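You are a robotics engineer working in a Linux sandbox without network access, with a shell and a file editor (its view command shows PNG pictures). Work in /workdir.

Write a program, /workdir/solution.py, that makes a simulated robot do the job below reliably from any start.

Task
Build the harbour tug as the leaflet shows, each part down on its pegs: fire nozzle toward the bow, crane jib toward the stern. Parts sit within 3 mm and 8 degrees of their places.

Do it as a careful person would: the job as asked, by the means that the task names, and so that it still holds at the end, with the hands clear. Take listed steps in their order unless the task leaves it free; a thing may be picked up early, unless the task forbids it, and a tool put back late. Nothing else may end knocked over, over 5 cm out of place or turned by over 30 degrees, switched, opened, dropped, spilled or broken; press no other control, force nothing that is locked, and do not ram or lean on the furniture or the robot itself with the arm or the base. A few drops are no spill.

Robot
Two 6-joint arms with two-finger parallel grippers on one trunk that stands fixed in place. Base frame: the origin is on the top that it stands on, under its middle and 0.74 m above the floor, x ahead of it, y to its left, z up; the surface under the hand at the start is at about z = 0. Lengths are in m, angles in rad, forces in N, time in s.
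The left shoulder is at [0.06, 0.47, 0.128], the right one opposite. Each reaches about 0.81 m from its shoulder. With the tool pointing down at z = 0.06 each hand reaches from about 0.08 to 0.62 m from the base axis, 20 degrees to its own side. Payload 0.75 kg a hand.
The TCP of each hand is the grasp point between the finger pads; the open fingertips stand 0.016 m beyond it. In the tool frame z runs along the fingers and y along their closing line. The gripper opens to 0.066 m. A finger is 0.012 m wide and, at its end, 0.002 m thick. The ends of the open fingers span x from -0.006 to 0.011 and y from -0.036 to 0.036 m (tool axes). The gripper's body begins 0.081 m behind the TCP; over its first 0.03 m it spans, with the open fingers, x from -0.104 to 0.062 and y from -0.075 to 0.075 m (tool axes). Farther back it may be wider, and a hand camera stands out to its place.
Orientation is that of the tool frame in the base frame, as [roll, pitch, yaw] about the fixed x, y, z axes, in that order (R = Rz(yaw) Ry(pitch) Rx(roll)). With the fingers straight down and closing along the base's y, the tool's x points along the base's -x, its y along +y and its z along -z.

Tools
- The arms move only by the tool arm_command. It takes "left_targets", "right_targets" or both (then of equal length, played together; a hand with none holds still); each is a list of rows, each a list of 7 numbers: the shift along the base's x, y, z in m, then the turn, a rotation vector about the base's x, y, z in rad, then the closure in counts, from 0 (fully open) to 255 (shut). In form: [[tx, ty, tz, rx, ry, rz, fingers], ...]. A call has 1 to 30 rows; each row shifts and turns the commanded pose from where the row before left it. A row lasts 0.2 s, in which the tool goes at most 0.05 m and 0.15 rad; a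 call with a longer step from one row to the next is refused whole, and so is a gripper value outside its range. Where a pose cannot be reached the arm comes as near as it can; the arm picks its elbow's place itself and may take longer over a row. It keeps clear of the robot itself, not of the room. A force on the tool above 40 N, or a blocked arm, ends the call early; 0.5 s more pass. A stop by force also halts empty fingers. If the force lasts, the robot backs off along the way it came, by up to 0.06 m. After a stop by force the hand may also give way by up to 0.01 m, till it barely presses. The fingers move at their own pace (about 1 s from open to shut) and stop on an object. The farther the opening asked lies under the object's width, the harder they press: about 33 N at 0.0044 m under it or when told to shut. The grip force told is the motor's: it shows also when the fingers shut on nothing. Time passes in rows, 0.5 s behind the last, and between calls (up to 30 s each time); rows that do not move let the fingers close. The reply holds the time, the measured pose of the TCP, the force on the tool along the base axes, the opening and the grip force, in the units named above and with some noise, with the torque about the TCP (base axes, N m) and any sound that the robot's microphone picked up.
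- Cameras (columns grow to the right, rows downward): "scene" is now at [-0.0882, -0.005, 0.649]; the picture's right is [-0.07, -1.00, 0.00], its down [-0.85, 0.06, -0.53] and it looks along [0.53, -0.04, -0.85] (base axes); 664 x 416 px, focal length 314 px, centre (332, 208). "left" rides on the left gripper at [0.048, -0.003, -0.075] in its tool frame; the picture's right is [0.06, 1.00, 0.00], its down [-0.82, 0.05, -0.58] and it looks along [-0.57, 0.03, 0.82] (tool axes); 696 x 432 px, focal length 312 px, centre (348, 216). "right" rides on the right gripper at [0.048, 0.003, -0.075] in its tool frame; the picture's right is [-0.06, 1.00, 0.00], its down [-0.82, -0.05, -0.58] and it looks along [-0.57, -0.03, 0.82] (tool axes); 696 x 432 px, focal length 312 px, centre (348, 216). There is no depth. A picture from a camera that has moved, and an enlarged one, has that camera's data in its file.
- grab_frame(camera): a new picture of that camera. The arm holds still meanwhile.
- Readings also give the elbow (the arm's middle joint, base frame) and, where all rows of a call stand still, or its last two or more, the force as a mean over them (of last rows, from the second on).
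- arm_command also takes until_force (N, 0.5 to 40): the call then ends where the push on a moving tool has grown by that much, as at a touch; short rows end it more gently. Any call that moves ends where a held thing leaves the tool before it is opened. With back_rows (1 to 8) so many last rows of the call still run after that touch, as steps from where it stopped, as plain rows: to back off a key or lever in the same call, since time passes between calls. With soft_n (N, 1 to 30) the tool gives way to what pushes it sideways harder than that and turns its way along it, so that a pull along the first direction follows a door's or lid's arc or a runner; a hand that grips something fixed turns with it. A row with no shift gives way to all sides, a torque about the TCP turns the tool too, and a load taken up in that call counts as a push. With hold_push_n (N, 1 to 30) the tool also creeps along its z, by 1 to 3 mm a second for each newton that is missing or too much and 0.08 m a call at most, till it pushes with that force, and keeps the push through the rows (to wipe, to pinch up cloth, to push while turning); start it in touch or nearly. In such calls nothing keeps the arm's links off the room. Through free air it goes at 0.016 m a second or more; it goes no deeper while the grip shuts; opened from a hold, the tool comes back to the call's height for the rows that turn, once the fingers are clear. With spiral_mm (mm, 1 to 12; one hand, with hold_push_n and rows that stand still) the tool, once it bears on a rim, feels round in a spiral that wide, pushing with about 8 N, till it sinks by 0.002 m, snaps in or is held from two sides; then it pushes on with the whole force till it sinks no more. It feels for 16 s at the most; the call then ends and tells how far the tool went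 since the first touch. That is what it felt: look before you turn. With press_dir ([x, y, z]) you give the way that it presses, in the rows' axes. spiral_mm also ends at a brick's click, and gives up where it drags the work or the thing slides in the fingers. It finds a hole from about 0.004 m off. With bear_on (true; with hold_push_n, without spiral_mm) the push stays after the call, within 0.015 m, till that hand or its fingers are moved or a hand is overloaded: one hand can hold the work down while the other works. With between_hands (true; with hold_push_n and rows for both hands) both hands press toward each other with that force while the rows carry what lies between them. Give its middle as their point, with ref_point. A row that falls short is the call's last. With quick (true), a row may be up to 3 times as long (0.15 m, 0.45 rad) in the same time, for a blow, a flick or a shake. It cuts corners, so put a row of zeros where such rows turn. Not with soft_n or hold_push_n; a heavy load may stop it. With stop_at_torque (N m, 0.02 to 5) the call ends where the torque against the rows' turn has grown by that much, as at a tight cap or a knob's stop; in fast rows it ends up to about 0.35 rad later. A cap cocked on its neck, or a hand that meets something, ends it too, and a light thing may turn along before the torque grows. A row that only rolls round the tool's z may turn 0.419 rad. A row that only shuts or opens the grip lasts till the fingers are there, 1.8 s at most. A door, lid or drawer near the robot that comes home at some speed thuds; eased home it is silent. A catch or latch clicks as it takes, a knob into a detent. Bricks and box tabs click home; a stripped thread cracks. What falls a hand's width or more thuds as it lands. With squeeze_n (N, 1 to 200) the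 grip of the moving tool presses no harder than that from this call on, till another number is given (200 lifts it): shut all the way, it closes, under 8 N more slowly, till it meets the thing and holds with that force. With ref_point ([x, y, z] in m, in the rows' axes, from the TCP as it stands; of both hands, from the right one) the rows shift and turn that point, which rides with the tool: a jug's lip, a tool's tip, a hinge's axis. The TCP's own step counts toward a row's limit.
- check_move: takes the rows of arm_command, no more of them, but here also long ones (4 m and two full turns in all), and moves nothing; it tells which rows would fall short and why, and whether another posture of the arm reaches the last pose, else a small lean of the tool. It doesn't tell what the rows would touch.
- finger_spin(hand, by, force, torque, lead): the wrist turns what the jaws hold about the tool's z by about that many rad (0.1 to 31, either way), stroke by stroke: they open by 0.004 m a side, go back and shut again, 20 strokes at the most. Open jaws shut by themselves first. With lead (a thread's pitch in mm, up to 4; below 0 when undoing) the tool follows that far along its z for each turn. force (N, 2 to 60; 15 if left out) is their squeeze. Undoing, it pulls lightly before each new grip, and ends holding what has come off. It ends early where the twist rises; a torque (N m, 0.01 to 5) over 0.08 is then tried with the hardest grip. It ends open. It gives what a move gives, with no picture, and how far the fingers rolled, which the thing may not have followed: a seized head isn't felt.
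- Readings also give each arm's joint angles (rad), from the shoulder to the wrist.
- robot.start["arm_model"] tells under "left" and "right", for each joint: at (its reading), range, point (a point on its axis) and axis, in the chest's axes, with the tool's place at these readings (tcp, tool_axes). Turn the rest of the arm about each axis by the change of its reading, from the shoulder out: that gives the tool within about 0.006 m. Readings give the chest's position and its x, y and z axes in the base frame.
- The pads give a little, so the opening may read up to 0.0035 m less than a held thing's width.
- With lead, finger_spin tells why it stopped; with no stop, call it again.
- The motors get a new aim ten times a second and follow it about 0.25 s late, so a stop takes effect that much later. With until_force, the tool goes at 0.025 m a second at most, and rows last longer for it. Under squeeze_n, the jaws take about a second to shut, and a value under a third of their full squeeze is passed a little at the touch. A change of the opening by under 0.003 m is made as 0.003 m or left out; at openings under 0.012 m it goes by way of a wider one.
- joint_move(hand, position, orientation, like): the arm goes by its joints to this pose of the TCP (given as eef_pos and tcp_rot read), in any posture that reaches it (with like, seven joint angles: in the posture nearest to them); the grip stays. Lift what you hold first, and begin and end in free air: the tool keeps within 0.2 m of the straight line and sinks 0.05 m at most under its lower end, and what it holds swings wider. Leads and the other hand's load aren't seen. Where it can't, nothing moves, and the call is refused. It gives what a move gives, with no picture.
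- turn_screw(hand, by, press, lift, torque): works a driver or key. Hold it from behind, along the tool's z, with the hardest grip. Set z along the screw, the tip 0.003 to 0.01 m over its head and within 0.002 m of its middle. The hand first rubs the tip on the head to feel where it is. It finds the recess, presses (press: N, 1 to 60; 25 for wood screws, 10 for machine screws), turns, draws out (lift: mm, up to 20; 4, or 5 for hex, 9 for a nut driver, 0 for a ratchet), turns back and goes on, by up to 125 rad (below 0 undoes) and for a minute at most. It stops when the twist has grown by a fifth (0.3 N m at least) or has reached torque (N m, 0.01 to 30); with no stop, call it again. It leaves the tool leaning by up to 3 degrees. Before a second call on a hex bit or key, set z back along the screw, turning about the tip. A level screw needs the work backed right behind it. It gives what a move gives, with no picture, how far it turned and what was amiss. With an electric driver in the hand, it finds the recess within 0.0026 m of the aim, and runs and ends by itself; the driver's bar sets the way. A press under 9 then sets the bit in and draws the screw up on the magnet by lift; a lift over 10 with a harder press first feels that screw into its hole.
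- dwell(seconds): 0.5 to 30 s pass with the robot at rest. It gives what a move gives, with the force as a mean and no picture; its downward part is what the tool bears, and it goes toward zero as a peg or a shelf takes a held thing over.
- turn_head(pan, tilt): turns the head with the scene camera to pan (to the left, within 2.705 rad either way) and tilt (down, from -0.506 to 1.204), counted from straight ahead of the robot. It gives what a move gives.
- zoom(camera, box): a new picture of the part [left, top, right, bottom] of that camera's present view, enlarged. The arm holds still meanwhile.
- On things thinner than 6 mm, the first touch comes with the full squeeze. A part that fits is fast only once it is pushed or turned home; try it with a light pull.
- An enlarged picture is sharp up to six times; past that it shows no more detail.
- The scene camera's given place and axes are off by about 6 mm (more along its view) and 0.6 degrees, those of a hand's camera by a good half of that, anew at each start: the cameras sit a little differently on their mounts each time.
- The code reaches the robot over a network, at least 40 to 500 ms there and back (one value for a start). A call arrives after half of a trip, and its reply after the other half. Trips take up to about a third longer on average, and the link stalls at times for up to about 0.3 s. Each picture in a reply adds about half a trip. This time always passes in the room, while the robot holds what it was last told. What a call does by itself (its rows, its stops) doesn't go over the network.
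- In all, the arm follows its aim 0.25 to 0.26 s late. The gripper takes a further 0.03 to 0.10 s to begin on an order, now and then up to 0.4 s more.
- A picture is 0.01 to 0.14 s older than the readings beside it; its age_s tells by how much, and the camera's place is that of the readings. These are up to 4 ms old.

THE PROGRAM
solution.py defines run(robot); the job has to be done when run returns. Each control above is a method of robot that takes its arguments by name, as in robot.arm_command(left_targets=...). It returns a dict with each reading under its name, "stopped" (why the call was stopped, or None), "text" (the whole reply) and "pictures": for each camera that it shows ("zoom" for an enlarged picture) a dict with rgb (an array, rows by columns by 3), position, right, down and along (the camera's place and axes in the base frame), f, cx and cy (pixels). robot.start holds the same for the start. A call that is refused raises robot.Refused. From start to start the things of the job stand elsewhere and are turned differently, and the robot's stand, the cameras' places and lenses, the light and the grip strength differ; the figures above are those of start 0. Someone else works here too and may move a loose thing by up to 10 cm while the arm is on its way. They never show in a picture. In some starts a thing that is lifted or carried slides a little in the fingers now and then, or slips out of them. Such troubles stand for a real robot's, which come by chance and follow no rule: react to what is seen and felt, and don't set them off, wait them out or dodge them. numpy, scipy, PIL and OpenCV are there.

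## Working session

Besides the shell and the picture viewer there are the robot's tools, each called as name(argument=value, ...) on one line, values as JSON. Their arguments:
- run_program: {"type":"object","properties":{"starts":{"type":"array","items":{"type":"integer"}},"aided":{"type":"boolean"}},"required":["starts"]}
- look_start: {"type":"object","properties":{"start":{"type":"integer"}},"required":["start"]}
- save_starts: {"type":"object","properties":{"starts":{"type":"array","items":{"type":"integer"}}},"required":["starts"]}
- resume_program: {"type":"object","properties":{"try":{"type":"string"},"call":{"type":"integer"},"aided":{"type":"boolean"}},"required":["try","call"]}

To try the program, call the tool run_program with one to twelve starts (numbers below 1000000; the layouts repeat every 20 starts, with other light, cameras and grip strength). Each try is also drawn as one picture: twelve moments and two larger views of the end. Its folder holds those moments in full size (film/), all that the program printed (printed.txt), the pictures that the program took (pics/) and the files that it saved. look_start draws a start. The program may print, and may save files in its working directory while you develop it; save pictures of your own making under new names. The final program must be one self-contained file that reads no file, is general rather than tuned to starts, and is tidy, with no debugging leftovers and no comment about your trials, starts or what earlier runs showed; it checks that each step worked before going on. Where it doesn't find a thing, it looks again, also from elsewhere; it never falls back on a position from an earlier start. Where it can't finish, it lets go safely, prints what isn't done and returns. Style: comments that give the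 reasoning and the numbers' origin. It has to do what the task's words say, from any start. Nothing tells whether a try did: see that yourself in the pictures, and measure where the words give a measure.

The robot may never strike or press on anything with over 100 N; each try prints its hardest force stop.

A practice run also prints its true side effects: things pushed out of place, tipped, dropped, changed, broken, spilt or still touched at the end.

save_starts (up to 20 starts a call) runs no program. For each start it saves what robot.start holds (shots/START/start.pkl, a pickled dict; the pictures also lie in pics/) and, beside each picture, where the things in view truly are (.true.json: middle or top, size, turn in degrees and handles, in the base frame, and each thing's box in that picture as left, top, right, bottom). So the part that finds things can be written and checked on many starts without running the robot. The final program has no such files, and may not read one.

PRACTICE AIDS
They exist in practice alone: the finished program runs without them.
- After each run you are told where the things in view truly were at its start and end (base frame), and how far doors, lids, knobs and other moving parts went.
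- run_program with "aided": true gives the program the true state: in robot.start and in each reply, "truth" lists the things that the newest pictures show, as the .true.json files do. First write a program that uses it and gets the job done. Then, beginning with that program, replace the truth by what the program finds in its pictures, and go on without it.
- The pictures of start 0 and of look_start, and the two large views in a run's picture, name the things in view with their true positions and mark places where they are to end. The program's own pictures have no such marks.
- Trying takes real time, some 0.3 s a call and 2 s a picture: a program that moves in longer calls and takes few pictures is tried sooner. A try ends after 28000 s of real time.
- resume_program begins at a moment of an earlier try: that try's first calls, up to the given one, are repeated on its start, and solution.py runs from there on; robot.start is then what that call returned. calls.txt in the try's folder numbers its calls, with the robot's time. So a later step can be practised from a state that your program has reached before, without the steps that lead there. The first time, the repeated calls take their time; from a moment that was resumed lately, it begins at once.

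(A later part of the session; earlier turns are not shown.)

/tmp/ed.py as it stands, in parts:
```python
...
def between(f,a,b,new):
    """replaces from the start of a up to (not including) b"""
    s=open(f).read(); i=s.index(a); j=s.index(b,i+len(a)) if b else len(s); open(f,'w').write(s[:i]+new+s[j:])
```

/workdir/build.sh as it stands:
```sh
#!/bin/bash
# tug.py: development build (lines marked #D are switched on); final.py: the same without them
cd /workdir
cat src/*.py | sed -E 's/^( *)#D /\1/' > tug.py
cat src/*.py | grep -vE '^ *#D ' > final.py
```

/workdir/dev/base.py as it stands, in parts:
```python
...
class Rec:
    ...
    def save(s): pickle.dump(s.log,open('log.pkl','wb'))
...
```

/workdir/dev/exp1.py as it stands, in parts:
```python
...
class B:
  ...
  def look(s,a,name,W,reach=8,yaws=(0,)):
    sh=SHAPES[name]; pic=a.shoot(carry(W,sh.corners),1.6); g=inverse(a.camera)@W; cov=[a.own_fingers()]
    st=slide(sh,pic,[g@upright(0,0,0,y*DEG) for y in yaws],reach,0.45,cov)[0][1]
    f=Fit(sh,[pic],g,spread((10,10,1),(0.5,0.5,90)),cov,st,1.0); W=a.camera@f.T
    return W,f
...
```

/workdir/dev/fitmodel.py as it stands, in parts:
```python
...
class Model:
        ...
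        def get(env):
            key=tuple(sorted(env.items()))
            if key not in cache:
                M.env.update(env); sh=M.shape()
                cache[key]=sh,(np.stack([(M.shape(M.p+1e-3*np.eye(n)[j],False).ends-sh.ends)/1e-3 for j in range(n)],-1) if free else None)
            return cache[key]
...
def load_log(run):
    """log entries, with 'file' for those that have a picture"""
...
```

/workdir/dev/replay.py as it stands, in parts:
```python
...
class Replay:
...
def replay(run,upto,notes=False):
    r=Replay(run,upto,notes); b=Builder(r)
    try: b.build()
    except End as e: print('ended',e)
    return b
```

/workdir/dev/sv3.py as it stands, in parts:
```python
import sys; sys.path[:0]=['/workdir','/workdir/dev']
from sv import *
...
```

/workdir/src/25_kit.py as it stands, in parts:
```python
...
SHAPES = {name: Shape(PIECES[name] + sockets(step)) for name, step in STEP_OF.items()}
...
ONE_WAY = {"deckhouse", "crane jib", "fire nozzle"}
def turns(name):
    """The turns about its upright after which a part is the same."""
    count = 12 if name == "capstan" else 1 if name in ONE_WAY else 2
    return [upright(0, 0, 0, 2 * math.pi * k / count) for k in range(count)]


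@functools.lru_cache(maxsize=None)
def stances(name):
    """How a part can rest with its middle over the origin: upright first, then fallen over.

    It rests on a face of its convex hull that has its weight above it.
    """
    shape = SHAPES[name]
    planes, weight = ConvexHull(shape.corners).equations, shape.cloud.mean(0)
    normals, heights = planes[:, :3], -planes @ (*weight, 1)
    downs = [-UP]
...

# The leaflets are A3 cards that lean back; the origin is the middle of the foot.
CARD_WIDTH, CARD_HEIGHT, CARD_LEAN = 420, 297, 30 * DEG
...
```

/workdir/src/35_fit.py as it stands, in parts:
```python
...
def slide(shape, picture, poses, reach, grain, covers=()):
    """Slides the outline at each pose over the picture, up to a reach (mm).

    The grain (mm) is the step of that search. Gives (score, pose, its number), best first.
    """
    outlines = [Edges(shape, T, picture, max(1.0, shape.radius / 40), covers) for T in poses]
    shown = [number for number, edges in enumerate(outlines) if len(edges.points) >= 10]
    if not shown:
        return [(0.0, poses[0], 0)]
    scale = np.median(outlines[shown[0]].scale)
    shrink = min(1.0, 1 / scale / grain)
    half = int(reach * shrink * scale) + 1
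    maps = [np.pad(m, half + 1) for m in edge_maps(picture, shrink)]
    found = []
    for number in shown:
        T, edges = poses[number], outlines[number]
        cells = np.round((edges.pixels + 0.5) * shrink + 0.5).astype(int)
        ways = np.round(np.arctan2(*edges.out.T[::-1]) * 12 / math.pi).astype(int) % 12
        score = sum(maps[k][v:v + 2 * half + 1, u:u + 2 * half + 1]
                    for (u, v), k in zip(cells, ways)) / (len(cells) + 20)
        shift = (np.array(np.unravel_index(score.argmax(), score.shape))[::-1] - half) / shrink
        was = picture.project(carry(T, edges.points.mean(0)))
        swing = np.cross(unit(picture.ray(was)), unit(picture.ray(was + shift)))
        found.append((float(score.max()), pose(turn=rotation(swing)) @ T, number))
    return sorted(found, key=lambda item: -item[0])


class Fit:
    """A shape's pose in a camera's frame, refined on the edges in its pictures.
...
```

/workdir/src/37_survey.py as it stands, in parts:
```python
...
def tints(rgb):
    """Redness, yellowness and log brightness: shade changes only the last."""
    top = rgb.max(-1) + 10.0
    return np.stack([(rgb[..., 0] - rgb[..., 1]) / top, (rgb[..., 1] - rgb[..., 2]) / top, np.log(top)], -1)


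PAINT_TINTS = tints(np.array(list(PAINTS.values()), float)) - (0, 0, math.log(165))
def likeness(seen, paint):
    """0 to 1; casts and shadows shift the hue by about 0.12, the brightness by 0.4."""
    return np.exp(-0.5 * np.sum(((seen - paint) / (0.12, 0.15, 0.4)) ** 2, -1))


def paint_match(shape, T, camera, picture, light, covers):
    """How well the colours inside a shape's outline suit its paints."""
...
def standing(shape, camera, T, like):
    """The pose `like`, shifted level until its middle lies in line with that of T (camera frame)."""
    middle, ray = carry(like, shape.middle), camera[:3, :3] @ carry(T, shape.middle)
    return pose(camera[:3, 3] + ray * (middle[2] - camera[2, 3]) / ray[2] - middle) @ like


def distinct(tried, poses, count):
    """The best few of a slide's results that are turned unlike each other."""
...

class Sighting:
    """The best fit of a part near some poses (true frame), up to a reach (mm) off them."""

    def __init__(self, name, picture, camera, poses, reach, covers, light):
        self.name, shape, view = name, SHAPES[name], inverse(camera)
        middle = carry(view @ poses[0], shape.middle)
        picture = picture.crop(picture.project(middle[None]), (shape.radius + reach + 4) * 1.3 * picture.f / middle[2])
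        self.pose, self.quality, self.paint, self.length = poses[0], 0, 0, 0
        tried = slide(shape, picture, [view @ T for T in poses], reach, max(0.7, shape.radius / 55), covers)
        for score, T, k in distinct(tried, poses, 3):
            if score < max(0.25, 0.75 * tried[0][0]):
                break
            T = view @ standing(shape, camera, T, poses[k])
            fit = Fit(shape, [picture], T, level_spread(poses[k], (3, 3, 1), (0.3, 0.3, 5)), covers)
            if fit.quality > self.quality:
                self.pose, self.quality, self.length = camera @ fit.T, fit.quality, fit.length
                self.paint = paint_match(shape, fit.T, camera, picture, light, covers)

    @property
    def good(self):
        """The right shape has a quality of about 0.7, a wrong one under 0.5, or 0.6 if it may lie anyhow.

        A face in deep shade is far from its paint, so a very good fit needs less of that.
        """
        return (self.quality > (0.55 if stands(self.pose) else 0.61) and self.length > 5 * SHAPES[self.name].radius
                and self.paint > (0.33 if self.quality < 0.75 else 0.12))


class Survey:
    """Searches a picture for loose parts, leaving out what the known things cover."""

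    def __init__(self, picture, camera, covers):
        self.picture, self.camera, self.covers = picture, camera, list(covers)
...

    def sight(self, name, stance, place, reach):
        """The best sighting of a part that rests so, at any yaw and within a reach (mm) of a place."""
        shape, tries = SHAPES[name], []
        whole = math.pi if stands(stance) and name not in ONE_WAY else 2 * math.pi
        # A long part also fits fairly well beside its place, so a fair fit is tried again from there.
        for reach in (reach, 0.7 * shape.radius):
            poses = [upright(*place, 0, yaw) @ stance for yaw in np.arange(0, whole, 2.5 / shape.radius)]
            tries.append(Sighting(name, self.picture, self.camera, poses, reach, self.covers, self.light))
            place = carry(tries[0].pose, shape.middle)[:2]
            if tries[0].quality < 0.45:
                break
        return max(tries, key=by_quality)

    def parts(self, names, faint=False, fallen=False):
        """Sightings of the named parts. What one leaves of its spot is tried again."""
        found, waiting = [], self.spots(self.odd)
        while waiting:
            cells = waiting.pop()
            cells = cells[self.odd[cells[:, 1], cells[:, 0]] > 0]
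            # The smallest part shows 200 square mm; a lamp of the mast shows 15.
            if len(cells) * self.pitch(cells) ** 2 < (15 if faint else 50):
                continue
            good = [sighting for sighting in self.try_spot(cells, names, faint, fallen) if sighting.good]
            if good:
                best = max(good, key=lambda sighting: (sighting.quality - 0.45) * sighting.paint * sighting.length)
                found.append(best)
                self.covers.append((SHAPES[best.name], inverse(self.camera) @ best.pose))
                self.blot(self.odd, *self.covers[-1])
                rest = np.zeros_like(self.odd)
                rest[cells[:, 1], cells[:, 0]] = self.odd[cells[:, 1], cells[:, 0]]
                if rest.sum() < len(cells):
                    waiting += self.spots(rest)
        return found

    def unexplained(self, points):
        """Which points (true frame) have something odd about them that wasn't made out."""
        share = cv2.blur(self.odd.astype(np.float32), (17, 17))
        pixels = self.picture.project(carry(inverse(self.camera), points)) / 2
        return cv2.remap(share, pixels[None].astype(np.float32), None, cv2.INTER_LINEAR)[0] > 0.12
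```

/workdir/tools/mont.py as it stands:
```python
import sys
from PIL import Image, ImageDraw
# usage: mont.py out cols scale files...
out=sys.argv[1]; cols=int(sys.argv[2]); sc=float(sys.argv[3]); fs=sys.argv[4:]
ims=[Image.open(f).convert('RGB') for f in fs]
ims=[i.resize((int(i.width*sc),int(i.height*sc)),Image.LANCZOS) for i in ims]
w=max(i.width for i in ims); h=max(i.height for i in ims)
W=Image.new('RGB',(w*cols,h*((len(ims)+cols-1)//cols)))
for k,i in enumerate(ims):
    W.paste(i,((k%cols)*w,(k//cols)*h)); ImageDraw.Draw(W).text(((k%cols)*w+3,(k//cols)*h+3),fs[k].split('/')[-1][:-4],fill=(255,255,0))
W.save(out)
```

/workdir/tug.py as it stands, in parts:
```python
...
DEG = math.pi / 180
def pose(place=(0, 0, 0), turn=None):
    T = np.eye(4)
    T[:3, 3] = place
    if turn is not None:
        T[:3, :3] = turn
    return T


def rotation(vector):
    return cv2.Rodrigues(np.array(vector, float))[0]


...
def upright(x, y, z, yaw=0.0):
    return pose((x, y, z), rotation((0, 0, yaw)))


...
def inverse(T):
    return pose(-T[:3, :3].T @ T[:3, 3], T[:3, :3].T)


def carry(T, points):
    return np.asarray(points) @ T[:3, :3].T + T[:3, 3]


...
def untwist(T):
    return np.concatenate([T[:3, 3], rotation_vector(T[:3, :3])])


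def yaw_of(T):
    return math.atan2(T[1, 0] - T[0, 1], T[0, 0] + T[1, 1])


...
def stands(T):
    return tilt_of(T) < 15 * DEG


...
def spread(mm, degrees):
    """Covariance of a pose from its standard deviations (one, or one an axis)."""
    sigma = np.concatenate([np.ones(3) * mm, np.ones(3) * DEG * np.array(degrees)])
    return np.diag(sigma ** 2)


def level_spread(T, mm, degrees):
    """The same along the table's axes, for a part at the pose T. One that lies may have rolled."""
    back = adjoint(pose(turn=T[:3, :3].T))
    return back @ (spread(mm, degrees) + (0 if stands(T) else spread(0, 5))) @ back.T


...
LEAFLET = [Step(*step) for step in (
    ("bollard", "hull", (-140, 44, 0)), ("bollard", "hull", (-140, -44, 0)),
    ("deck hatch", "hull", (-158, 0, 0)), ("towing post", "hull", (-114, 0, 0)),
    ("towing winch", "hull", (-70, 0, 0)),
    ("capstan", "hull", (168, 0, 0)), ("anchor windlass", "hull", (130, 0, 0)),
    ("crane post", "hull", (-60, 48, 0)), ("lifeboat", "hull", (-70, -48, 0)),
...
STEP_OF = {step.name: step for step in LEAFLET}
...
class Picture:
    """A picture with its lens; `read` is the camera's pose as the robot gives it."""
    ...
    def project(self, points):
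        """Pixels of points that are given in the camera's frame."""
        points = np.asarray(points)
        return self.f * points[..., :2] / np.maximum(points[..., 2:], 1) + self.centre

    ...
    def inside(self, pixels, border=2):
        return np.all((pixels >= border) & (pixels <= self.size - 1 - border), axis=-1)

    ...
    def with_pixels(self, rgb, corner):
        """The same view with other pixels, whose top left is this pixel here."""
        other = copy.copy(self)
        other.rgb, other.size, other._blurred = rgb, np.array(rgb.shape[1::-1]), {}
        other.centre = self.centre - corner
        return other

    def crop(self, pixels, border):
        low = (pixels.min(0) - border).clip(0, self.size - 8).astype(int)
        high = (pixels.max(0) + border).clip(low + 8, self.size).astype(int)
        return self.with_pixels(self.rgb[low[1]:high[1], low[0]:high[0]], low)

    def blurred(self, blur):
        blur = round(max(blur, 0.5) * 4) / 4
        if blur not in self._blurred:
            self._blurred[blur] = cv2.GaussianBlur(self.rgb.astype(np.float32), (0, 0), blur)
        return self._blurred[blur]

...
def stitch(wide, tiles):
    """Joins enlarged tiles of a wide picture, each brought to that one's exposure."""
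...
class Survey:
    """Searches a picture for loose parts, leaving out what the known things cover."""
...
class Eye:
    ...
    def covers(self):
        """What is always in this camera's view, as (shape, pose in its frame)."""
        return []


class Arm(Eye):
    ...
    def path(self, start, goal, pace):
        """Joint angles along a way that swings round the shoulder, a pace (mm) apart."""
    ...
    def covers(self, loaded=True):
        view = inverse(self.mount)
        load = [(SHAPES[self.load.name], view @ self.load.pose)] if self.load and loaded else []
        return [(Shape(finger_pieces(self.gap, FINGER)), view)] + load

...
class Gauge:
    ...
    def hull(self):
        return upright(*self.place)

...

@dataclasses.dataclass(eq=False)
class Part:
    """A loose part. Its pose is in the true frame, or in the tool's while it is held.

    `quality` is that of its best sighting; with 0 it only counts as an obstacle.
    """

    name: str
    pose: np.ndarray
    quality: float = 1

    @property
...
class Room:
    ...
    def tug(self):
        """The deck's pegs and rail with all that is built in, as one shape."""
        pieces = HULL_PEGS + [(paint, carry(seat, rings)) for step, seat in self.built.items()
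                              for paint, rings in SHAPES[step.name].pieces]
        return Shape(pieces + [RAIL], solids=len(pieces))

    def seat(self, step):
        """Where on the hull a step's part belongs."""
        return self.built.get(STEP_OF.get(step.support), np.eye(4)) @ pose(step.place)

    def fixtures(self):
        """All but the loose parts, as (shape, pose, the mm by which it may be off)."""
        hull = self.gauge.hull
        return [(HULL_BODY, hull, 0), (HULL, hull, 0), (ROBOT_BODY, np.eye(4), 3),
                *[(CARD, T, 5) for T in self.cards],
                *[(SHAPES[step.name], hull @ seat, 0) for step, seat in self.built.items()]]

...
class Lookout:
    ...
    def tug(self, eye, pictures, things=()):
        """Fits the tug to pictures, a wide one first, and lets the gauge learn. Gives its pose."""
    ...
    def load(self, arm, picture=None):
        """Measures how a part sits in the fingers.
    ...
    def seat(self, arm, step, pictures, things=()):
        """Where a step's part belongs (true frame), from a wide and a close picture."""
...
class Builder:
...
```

```bash
cd /workdir; cat > /tmp/e.py <<'EOF'
import sys,glob; sys.path[:0]=['/workdir/dev']; from ed import *
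sub('src/35_fit.py','max(1.0, shape.radius / 40), covers)','max(1.0, shape.radius / 40, 1.2 * grain), covers)')
sub('src/25_kit.py','''# The leaflets are A3 cards''','''@functools.lru_cache(maxsize=None)
def attitudes(name):
    """All ways to turn a part about its middle, 15 degrees apart: its axis runs over a Fibonacci sphere."""
    angles = [(k * 137.5 * DEG, math.acos(1 - (k + 0.5) / 90), spin * DEG)
              for k in range(180) for spin in range(0, 360 // len(turns(name)), 15)]
    return [pose(turn=R) @ pose(-SHAPES[name].middle) for R in Rotation.from_euler("ZYZ", angles).as_matrix()]


# The leaflets are A3 cards''')
between('src/37_survey.py','class Sighting:','    @property\n    def good','''@dataclasses.dataclass
class Sighting:
    """A part's pose (true frame), how well its edges and its paints fit, and the mm of edge in view."""

    name: str
    pose: np.ndarray
    quality: float = 0
    paint: float = 0
    length: float = 0

''')
sub('src/37_survey.py','''        return (self.quality > (0.55 if stands(self.pose) else 0.61)''','''        return (self.quality > (0.55 if stands(self.pose) else 0.61)''')
between('src/37_survey.py','    def sight(self','    def parts(self','''    def sight(self, name, stance, place, reach):
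        """The best sighting of a part that rests so, at any yaw and within a reach (mm) of a place."""
        shape, view, found = SHAPES[name], inverse(self.camera), [Sighting(name, upright(*place, 0) @ stance)]
        whole = math.pi if stands(stance) and name not in ONE_WAY else 2 * math.pi
        # A long part also fits fairly well beside its place, so a fair fit is tried again from there.
        for reach in (reach, 0.7 * shape.radius):
            poses = [upright(*place, 0, yaw) @ stance for yaw in np.arange(0, whole, 2.5 / shape.radius)]
            picture = self.cut_out(carry(poses[0], shape.middle), shape.radius + reach)
            tried = slide(shape, picture, [view @ T for T in poses], reach, max(0.7, shape.radius / 55), self.covers)
            for score, T, k in distinct(tried, poses, 3):
                if score >= max(0.25, 0.75 * tried[0][0]):
                    found.append(self.fit(name, picture, view @ standing(shape, self.camera, T, poses[k]),
                                          level_spread(poses[k], (3, 3, 1), (0.3, 0.3, 5))))
            best = max(found, key=by_quality)
            place = carry(best.pose, shape.middle)[:2]
            if best.quality < 0.45:
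                break
        return best

    def sight_anyhow(self, name, middle, reach):
        """The best sighting of a part that may be caught on something, within a reach (mm) of a point."""
        shape, start = SHAPES[name], inverse(self.camera) @ pose(middle)
        picture = self.cut_out(middle, shape.radius + reach)
        # The first search is coarse, so all that isn't of the part's main colour is blacked out for it.
        like = likeness(tints(picture.blurred(1)) - (0, 0, self.light - 0.2), PAINT_TINTS[shape.paints[0]])
        plain = picture.with_pixels(np.uint8(picture.rgb * like[..., None]), 0)
        tried = slide(shape, plain, [start @ T for T in attitudes(name)], reach, shape.radius / 10)[:300]
        tried.sort(key=lambda item: -item[0] * paint_match(shape, item[1], self.camera, picture, self.light, []))
        wobbles = [pose(shape.middle, rotation(np.array(turn) * DEG)) @ pose(-shape.middle)
                   for turn in itertools.product((0, -5, 5), repeat=3)]
        found = []
        for _, T, _ in tried[:25]:
            _, T, _ = slide(shape, picture, [T @ wobble for wobble in wobbles], shape.radius / 5, shape.radius / 30)[0]
            found.append(self.fit(name, picture, T, spread(25, 8), shape.radius / 20))
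        return max(found, key=lambda sighting: sighting.worth)

    def cut_out(self, middle, radius):
        """The part of the picture that shows a ball (true frame), even from aside."""
        seen = carry(inverse(self.camera), [middle])
        return self.picture.crop(self.picture.project(seen), (radius + 4) * 1.3 * self.picture.f / seen[0, 2])

    def fit(self, name, picture, guess, doubt, rough=1.0):
        fit = Fit(SHAPES[name], [picture], guess, doubt, self.covers, rough=rough)
        paint = paint_match(SHAPES[name], fit.T, self.camera, picture, self.light, self.covers)
        return Sighting(name, self.camera @ fit.T, fit.quality, paint, fit.length)

''')
sub('src/37_survey.py','''                best = max(good, key=lambda sighting: (sighting.quality - 0.45) * sighting.paint * sighting.length)
''','''                best = max(good, key=lambda sighting: sighting.worth)
''')
sub('src/37_survey.py','''                and self.paint > (0.33 if self.quality < 0.75 else 0.12))
''','''                and self.paint > (0.33 if self.quality < 0.75 else 0.12))

    @property
    def worth(self):
        """How much of the picture it explains: a small part may well fit a corner of a large one."""
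        return (self.quality - 0.45) * self.paint * self.length
''')
EOF
./py /tmp/e.py; ./build.sh; cat dev/replay.py | head -40; cat dev/sv3.py; ./py - <<'EOF'
import sys; sys.path[:0]=['/workdir','/workdir/dev']
from fitmodel import *
L=load_log('025_start142')
for i in range(560,600): e=L[i]; print(i,e.get('call') or e.get('name'),str(e.get('args') or e.get('kw'))[:70] if 'file' in e else '',e.get('file','')[-20:])
EOF
```

```text
"""a robot that gives back what a run's log holds"""
import sys; sys.path[:0]=['/workdir','/workdir/dev']
from fitmodel import *
import devlog
class End(Exception): pass
class Replay:
    class Refused(Exception): pass
    def __init__(s,run,upto=10**9,notes=True):
        s.L=load_log(run); s.n=0; s.upto=upto; d=glob.glob(f'/workdir/runs/{run}*')[0]; s.dir=d
        s.start=dict(s.L[0]['res']); s.start['pictures']={c:s.pic(f'{d}/pics/000_{c}.png',p) for c,p in s.start['pictures'].items()}
        devlog.S.robot=s; devlog.S.f=sys.stdout if notes else None
    def pic(s,f,p): return dict(p,rgb=np.array(Image.open(f).convert('RGB')))
    def __getattr__(s,name):
        def g(**kw):
            if s.n+1>=len(s.L) or s.n>=s.upto: raise End(s.n)
            s.n+=1; e=s.L[s.n]
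            if e['name']!=name: raise End(f'call {s.n}: {name} instead of {e["name"]}')
            if e['res'] is None: raise s.Refused(e['err'])
            r=dict(e['res']); r['pictures']={c:s.pic(e['file'],p) for c,p in r['pictures'].items()}; return r
        return g
def replay(run,upto,notes=False):
    r=Replay(run,upto,notes); b=Builder(r)
    try: b.build()
    except End as e: print('ended',e)
    return b
import sys; sys.path[:0]=['/workdir','/workdir/dev']
from sv import *
from collections import Counter
D=pickle.load(open('dev/survey.pkl','rb')); ims=[]
for st in map(int,sys.argv[1:]):
    d=D[st]; allf=[]
    for M,cam in d['views']:
        M.rgb=M.rgb.astype(np.uint8); M._blurred={}; t0=time.time()
        S=Survey(M,cam,[(s,inverse(cam)@T) for s,T in [(HULL_BODY,d["hull"]),(ROBOT_BODY,np.eye(4))]+[(CARD,T) for T in d["cards"]]]); F=S.parts(list(SHAPES))
        allf+=[s for s in F if all(np.linalg.norm(s.pose[:2,3]-o.pose[:2,3])>10 for o in allf)]
        im=cv2.resize(M.rgb,S.odd.shape[::-1]).astype(np.float32); im[S.open==0]*=0.6; im[S.odd>0]=(255,0,255); ims.append(im.astype(np.uint8)[:480,:664])
        print(st,'time %.1f'%(time.time()-t0),'min q %.2f p %.2f'%(min(s.quality for s in F),min(s.paint for s in F)))
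    need=Counter(n for n,_,_ in LEAFLET); got=Counter(s.name for s in allf); print('  missing',dict(need-got),'extra',dict(got-need))
    for n,W in d['truth']:
        m=[s for s in allf if s.name==n and np.linalg.norm(s.pose[:2,3]-W[:2,3])<5]
        if not m: print('   not found',n,W[:2,3])
        elif n!='capstan':
            e=wrap(yaw_of(m[0].pose)-yaw_of(W)) if n in ONE_WAY else wrap(2*(yaw_of(m[0].pose)-yaw_of(W)))/2
            if abs(e)>3*DEG: print('   yaw off',n,e/DEG)
    d['found']=[(s.name,s.pose) for s in allf]
sheet(ims,3,'/tmp/a.png')
560 arm_command  
561 arm_command  
562 arm_command  
563 arm_command  
564 joint_move  
565 grab_frame {'camera': 'left'} 42/pics/614_left.png
566 zoom {'camera': 'left', 'box': [0.0, 3.0, np.float64(348.0), np.float64(219 42/pics/615_zoom.png
567 zoom {'camera': 'left', 'box': [348.0, 3.0, np.float64(696.0), np.float64(2 42/pics/616_zoom.png
568 check_move  
569 arm_command  
570 arm_command  
571 arm_command  
572 turn_head  
573 grab_frame {'camera': 'scene'} 2/pics/622_scene.png
574 grab_frame {'camera': 'scene'} 2/pics/623_scene.png
575 zoom {'camera': 'scene', 'box': [325.0, 197.0, np.float64(491.0), np.float6 42/pics/624_zoom.png
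576 zoom {'camera': 'scene', 'box': [325.0, 301.0, np.float64(491.0), np.float6 42/pics/625_zoom.png
577 turn_head  
578 grab_frame {'camera': 'scene'} 2/pics/627_scene.png
579 check_move  
580 arm_command  
581 arm_command  
582 arm_command  
583 grab_frame {'camera': 'right'} 2/pics/632_right.png
584 zoom {'camera': 'right', 'box': [0.0, 4.0, np.float64(348.0), np.float64(22 42/pics/633_zoom.png
585 zoom {'camera': 'right', 'box': [348.0, 4.0, np.float64(696.0), np.float64( 42/pics/634_zoom.png
586 check_move  
587 arm_command  
588 arm_command  
589 arm_command  
590 arm_command  
591 check_move  
592 arm_command  
593 arm_command  
594 grab_frame {'camera': 'left'} 42/pics/644_left.png
595 zoom {'camera': 'left', 'box': [206.0, 37.0, np.float64(554.0), np.float64( 42/pics/645_zoom.png
596 check_move  
597 arm_command  
598 arm_command  
599 arm_command  
```

```bash
cd /workdir; cat > dev/anyhow.py <<'EOF'
"""the free search on head pictures in which the topmost built part is taken as lost"""
import sys,pickle,time,re; sys.path[:0]=['/workdir','/workdir/dev']
import replay, devlog, tug
from tug import *
rng=np.random.default_rng(1)
def cases(run):
    r=replay.Replay(run,notes=False); K=pickle.load(open(r.dir+'/kept.pkl','rb')); room=[k for k in K if k['kind']=='room'][0]
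    checks=[int(l.split()[0]) for l in open(r.dir+'/notes.txt') if ' CHECK ' in l]
    if '142' in run: checks.append(561)
    last=None
    for i,e in enumerate(r.L):
        if e.get('name')=='grab_frame' and e['kw']['camera']=='scene' and i+1<len(r.L) and r.L[i+1]['name']=='zoom':
            k=sum(c<i for c in checks); names=[s.name for s in LEAFLET[:k] if s.name in ('deckhouse','wheelhouse','roof')]
            if not names or (k,round(e['res']['pictures']['scene']['along'][1],1))==last: continue
            last=(k,round(e['res']['pictures']['scene']['along'][1],1))
            pic=lambda e:Picture(r.pic(e['file'],list(e['res']['pictures'].values())[0]))
            tiles=[]; j=i+1
            while r.L[j]['name']=='zoom': tiles.append(pic(r.L[j])); j+=1
            yield r,room,k,names[-1],pic(e),stitch(pic(e),tiles),i
for run in sys.argv[1:]:
    for r,room,k,name,wide,M,i in cases(run):
        b=Builder(r); b.gauge.place[:]=*room['hull'][:3,3],yaw_of(room['hull']); b.room.cards=room['cards']; head=b.look.head; head.wide=wide
        for st in LEAFLET[:k]: b.room.built[st]=b.room.seat(st)
        try: b.look.tug(head,[wide])
        except Mishap: print(run,i,'no tug'); continue
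        true=b.gauge.hull@b.room.built.pop(STEP_OF[name]); mid=carry(true,SHAPES[name].middle)
        px=M.project(carry(inverse(head.camera),[mid]))
        if not M.inside(px,60)[0] or M.rgb[int(px[0,1]),int(px[0,0])].max()==0: continue
        S=Survey(M,head.camera,b.look.covers(head,b.room.fixtures()))
        R=pose(turn=Rotation.random(random_state=i).as_matrix()); A=[R@T for T in attitudes(name)]; old=tug.attitudes; tug.attitudes=lambda n:A
        t=time.process_time(); s=S.sight_anyhow(name,np.append(mid[:2]+rng.normal(0,40,2),80),130); tug.attitudes=old
        e=min((untwist(inverse(true@turn)@s.pose) for turn in turns(name)),key=lambda e:np.linalg.norm(e[3:]))
        print(run,i,name,'k',k,'q %.2f p %.2f len %.0f'%(s.quality,s.paint,s.length),s.good,'err',e[:3].round(1),(e[3:]/DEG).round(1),'%.0fs'%(time.process_time()-t),flush=True)
EOF
(timeout 550 ./py dev/anyhow.py 025_start142 025_start148 025_start150 025_start151 023_start77 023_start94 > /tmp/o1.txt 2>&1 &  timeout 550 ./py dev/anyhow.py 022_start41 022_start43 022_start45 022_start47 022_start48 022_start50 022_start56 023_start76 > /tmp/o2.txt 2>&1; wait); cat /tmp/o1.txt /tmp/o2.txt
```

```text
025_start142 574 deckhouse k 12 q 0.71 p 0.82 len 1290 True err [ 0.2 -0.2  1. ] [ 0.4 -0.4 -0.4] 7s
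025_start142 617 deckhouse k 12 q 0.74 p 0.83 len 1251 True err [-0.  -0.3  1.2] [ 0.5  0.  -0.1] 7s
025_start142 749 deckhouse k 12 q 0.71 p 0.82 len 1286 True err [ 0.2 -0.3  1.2] [ 0.4 -0.2 -0.3] 7s
025_start142 787 deckhouse k 12 q 0.74 p 0.83 len 1249 True err [-0.1 -0.2  1.1] [ 0.5  0.1 -0. ] 7s
025_start142 919 deckhouse k 12 q 0.71 p 0.82 len 1288 True err [ 0.2 -0.2  1.1] [ 0.4 -0.3 -0.3] 7s
025_start142 957 deckhouse k 12 q 0.74 p 0.83 len 1249 True err [-0.1 -0.2  1.1] [ 0.5  0.  -0.1] 7s
025_start148 783 wheelhouse k 17 q 0.47 p 0.43 len 434 False err [-22.9  11.2  18.2] [ 59.  -89.9 -30.5] 4s
025_start148 811 wheelhouse k 17 q 0.74 p 0.81 len 516 True err [-0.4  0.4  0.3] [0.3 0.1 0.1] 5s
025_start148 826 wheelhouse k 17 q 0.71 p 0.77 len 649 True err [0.1 0.2 1.1] [-0.1  0.   0. ] 5s
023_start77 1128 wheelhouse k 17 q 0.69 p 0.78 len 650 True err [0.5 0.1 1.5] [-0.3 -0.3  0.4] 5s
022_start41 884 wheelhouse k 16 q 0.60 p 0.30 len 51 False err [-33.3   3.7  -4.9] [ -78.3 -104.3    6.3] 5s
022_start43 842 wheelhouse k 17 q 0.67 p 0.77 len 653 True err [-0.1 -0.4  1. ] [0.1 0.2 0.1] 5s
022_start45 1112 roof k 18 q 0.66 p 0.75 len 429 True err [-0.1  0.1  1.3] [ 0.1 -0.1  0. ] 3s
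022_start48 818 wheelhouse k 14 q 0.55 p 0.68 len 252 False err [-32.4  18.2  28.8] [ 107.6 -107.    27.4] 5s
022_start56 1291 roof k 18 q 0.70 p 0.81 len 417 True err [0.7 0.6 1.7] [-0.3  0.1  0. ] 4s
```

```bash
cd /workdir; cat > /tmp/e.py <<'EOF'
import sys,glob; sys.path[:0]=['/workdir/dev']; from ed import *
sub('dev/anyhow.py',"""        print(run,i,name""","""        if not s.good: Image.fromarray(S.cut_out(mid,110).rgb).save(f'/tmp/bad_{run}_{i}.png')
        print(run,i,name""")
sub('dev/anyhow.py',"rng=np","from PIL import Image\nrng=np")
EOF
./py /tmp/e.py; rm -f /tmp/bad_*; ./py dev/anyhow.py 025_start148 022_start41 022_start48; ./py tools/mont.py /tmp/a.png 3 0.8 /tmp/bad_*.png
```

```text
025_start148 783 wheelhouse k 17 q 0.62 p 0.70 len 364 True err [ 0.2  0.3 25.5] [ -0.3 180.    0. ] 5s
025_start148 811 wheelhouse k 17 q 0.74 p 0.81 len 516 True err [-0.4  0.5  0.2] [0.3 0.1 0.1] 5s
025_start148 826 wheelhouse k 17 q 0.71 p 0.78 len 646 True err [-0.1 -0.2  1. ] [ 0.1 -0.   0. ] 5s
022_start41 884 wheelhouse k 16 q 0.55 p 0.44 len 65 False err [ 34.4 -32.2 -12.1] [-59.1  -4.4 -17. ] 5s
022_start48 818 wheelhouse k 14 q 0.58 p 0.71 len 321 False err [-0.2 -5.5 27.2] [-149.     2.    -5.8] 5s
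```

View /tmp/a.png

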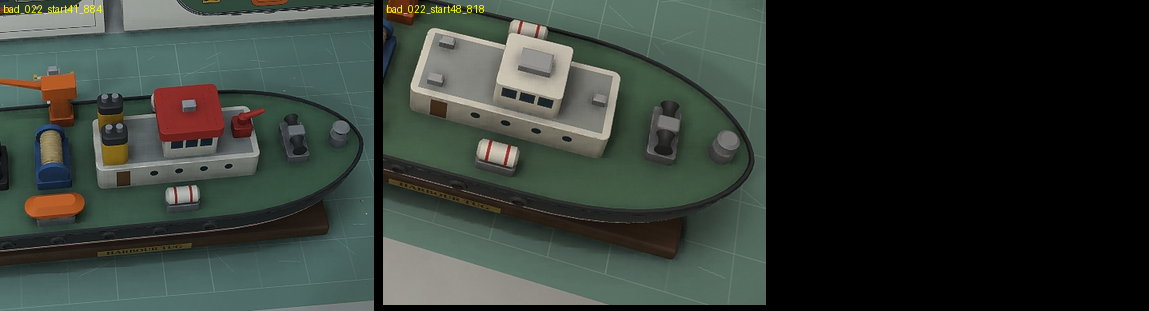

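```bash
cd /workdir; cat > /tmp/e.py <<'EOF'
import sys,glob; sys.path[:0]=['/workdir/dev']; from ed import *
between('src/37_survey.py','    def sight_anyhow(self','    def cut_out(self','''    def sight_anyhow(self, name, middle, reach):
        """The best sighting of a part that may be caught on something, within a reach (mm) of a point."""
        shape, view = SHAPES[name], inverse(self.camera)
        picture = self.cut_out(middle, shape.radius + reach)

        def turned(T, degrees):
            return T @ pose(shape.middle, Rotation.from_euler("xyz", degrees, True).as_matrix()) @ pose(-shape.middle)

        def refined(T):
            poses = [turned(T, wobble) for wobble in itertools.product((0, -5, 5), repeat=3)]
            _, T, _ = slide(shape, picture, poses, shape.radius / 4, shape.radius / 30)[0]
            return self.fit(name, picture, T, spread(25, 8), shape.radius / 20)

        # The first search is coarse, so all that isn't of the part's main colour is blacked out for it.
        like = likeness(tints(picture.blurred(1)) - (0, 0, self.light - 0.2), PAINT_TINTS[shape.paints[0]])
        plain = picture.with_pixels(np.uint8(picture.rgb * like[..., None]), 0)
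        tried = slide(shape, plain, [view @ pose(middle) @ T for T in attitudes(name)], reach, shape.radius / 12)[:500]
        tried.sort(key=lambda item: -item[0] * paint_match(shape, item[1], self.camera, picture, self.light, []))
        found = sorted((refined(T) for _, T, _ in tried[:60]), key=by_worth)
        # A box fits fairly well the wrong way round, too.
        found += [refined(turned(view @ sighting.pose, flip)) for sighting in found[-3:]
                  for flip in itertools.product((0, 180), [0], range(0, 360, 90))]
        return max(found, key=by_worth)

''')
sub('src/37_survey.py','max(good, key=lambda sighting: sighting.worth)','max(good, key=by_worth)')
sub('src/37_survey.py','''
    @property
    def worth(self):
        """How much of the picture it explains: a small part may well fit a corner of a large one."""
        return (self.quality - 0.45) * self.paint * self.length
''','''

def by_worth(sighting):
    """How much of the picture it explains: a small part may well fit a corner of a large one."""
    return (sighting.quality - 0.45) * sighting.paint * sighting.length
''')
sub('dev/anyhow.py',"""        R=pose(turn=Rotation.random(random_state=i)""","""        if run=='022_start41': continue
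        R=pose(turn=Rotation.random(random_state=i+SEED)""")
sub('dev/anyhow.py',"rng=np.random.default_rng(1)","import os; SEED=int(os.environ.get('SEED',0)); rng=np.random.default_rng(SEED)")
EOF
./py /tmp/e.py; ./build.sh; (for s in 0 1; do SEED=$s ./py dev/anyhow.py 025_start148 022_start48 023_start77 022_start43 022_start45; done > /tmp/o1.txt 2>&1 &  for s in 2 3; do SEED=$s ./py dev/anyhow.py 025_start148 022_start48 023_start77 022_start43 022_start56; done > /tmp/o2.txt 2>&1; wait); cat /tmp/o1.txt /tmp/o2.txt | sort
```

```text
022_start43 842 wheelhouse k 17 q 0.67 p 0.77 len 653 True err [-0.1 -0.4  1. ] [0.1 0.2 0.1] 13s
022_start43 842 wheelhouse k 17 q 0.67 p 0.77 len 653 True err [-0.1 -0.4  1. ] [0.1 0.2 0.2] 13s
022_start43 842 wheelhouse k 17 q 0.67 p 0.77 len 653 True err [-0.1 -0.4  1. ] [0.1 0.2 0.2] 14s
022_start43 842 wheelhouse k 17 q 0.67 p 0.77 len 653 True err [-0.1 -0.5  1. ] [0.1 0.2 0.1] 13s
022_start45 1112 roof k 18 q 0.67 p 0.75 len 428 True err [-0.1  0.2  1.4] [ 0.1 -0.1  0. ] 9s
022_start45 1112 roof k 18 q 0.67 p 0.75 len 429 True err [-0.1  0.2  1.5] [-0.2 -0.3 -0. ] 9s
022_start48 818 wheelhouse k 14 q 0.58 p 0.71 len 539 True err [ 0.2  7.3 -3.6] [13.6 -0.2 -0.2] 10s
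022_start48 818 wheelhouse k 14 q 0.74 p 0.72 len 518 True err [ 0.2 -0.3  0.4] [-0.2 -0.2 -0.2] 12s
022_start48 818 wheelhouse k 14 q 0.74 p 0.72 len 518 True err [ 0.2 -0.3  0.5] [-0.2 -0.2 -0.2] 12s
022_start48 818 wheelhouse k 14 q 0.74 p 0.72 len 519 True err [ 0.2 -0.4  0.4] [-0.2 -0.2 -0.2] 11s
022_start56 1291 roof k 18 q 0.69 p 0.81 len 417 True err [0.8 0.8 2. ] [-0.3  0.   0.1] 9s
022_start56 1291 roof k 18 q 0.70 p 0.80 len 417 True err [-0.8 -0.8  2. ] [ 0.3 -0.   0. ] 9s
023_start77 1128 wheelhouse k 17 q 0.56 p 0.43 len 374 False err [-56.4   1.   -5.1] [ 23.1  23.7 -87.1] 12s
023_start77 1128 wheelhouse k 17 q 0.69 p 0.77 len 651 True err [0.5 0.1 1.5] [-0.3 -0.3  0.4] 12s
023_start77 1128 wheelhouse k 17 q 0.69 p 0.78 len 650 True err [0.5 0.  1.4] [-0.3 -0.3  0.4] 12s
023_start77 1128 wheelhouse k 17 q 0.69 p 0.78 len 651 True err [0.5 0.1 1.4] [-0.3 -0.3  0.4] 12s
025_start148 783 wheelhouse k 17 q 0.50 p 0.78 len 252 False err [ -34.  -138.4   41.9] [138.6  -1.5  -1.3] 13s
025_start148 783 wheelhouse k 17 q 0.58 p 0.75 len 532 True err [ 0.3  7.  -4.3] [13.9 -0.3  0.3] 11s
025_start148 783 wheelhouse k 17 q 0.66 p 0.82 len 334 True err [-0.1 10.6 50.3] [110.8 111.3 -25.2] 11s
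025_start148 783 wheelhouse k 17 q 0.75 p 0.75 len 516 True err [ 0.3 -0.5  0.2] [-0.3 -0.2  0.2] 13s
025_start148 811 wheelhouse k 17 q 0.75 p 0.81 len 516 True err [ 0.4 -0.4  0.3] [-0.3 -0.1  0.1] 13s
025_start148 811 wheelhouse k 17 q 0.75 p 0.81 len 516 True err [ 0.4 -0.4  0.4] [-0.3 -0.1  0.1] 14s
025_start148 811 wheelhouse k 17 q 0.75 p 0.81 len 516 True err [ 0.4 -0.4  0.4] [-0.3 -0.1  0.1] 14s
025_start148 811 wheelhouse k 17 q 0.75 p 0.81 len 517 True err [ 0.4 -0.4  0.3] [-0.3 -0.1  0.1] 13s
025_start148 826 wheelhouse k 17 q 0.71 p 0.78 len 647 True err [-0.1 -0.3  1.1] [ 0.1 -0.   0. ] 12s
025_start148 826 wheelhouse k 17 q 0.71 p 0.78 len 648 True err [-0.1 -0.2  1.1] [ 0.1 -0.   0. ] 13s
025_start148 826 wheelhouse k 17 q 0.71 p 0.78 len 648 True err [-0.1 -0.3  1.1] [ 0.1 -0.   0. ] 13s
025_start148 826 wheelhouse k 17 q 0.71 p 0.78 len 648 True err [-0.1 -0.3  1.1] [ 0.1 -0.   0. ] 13s
```

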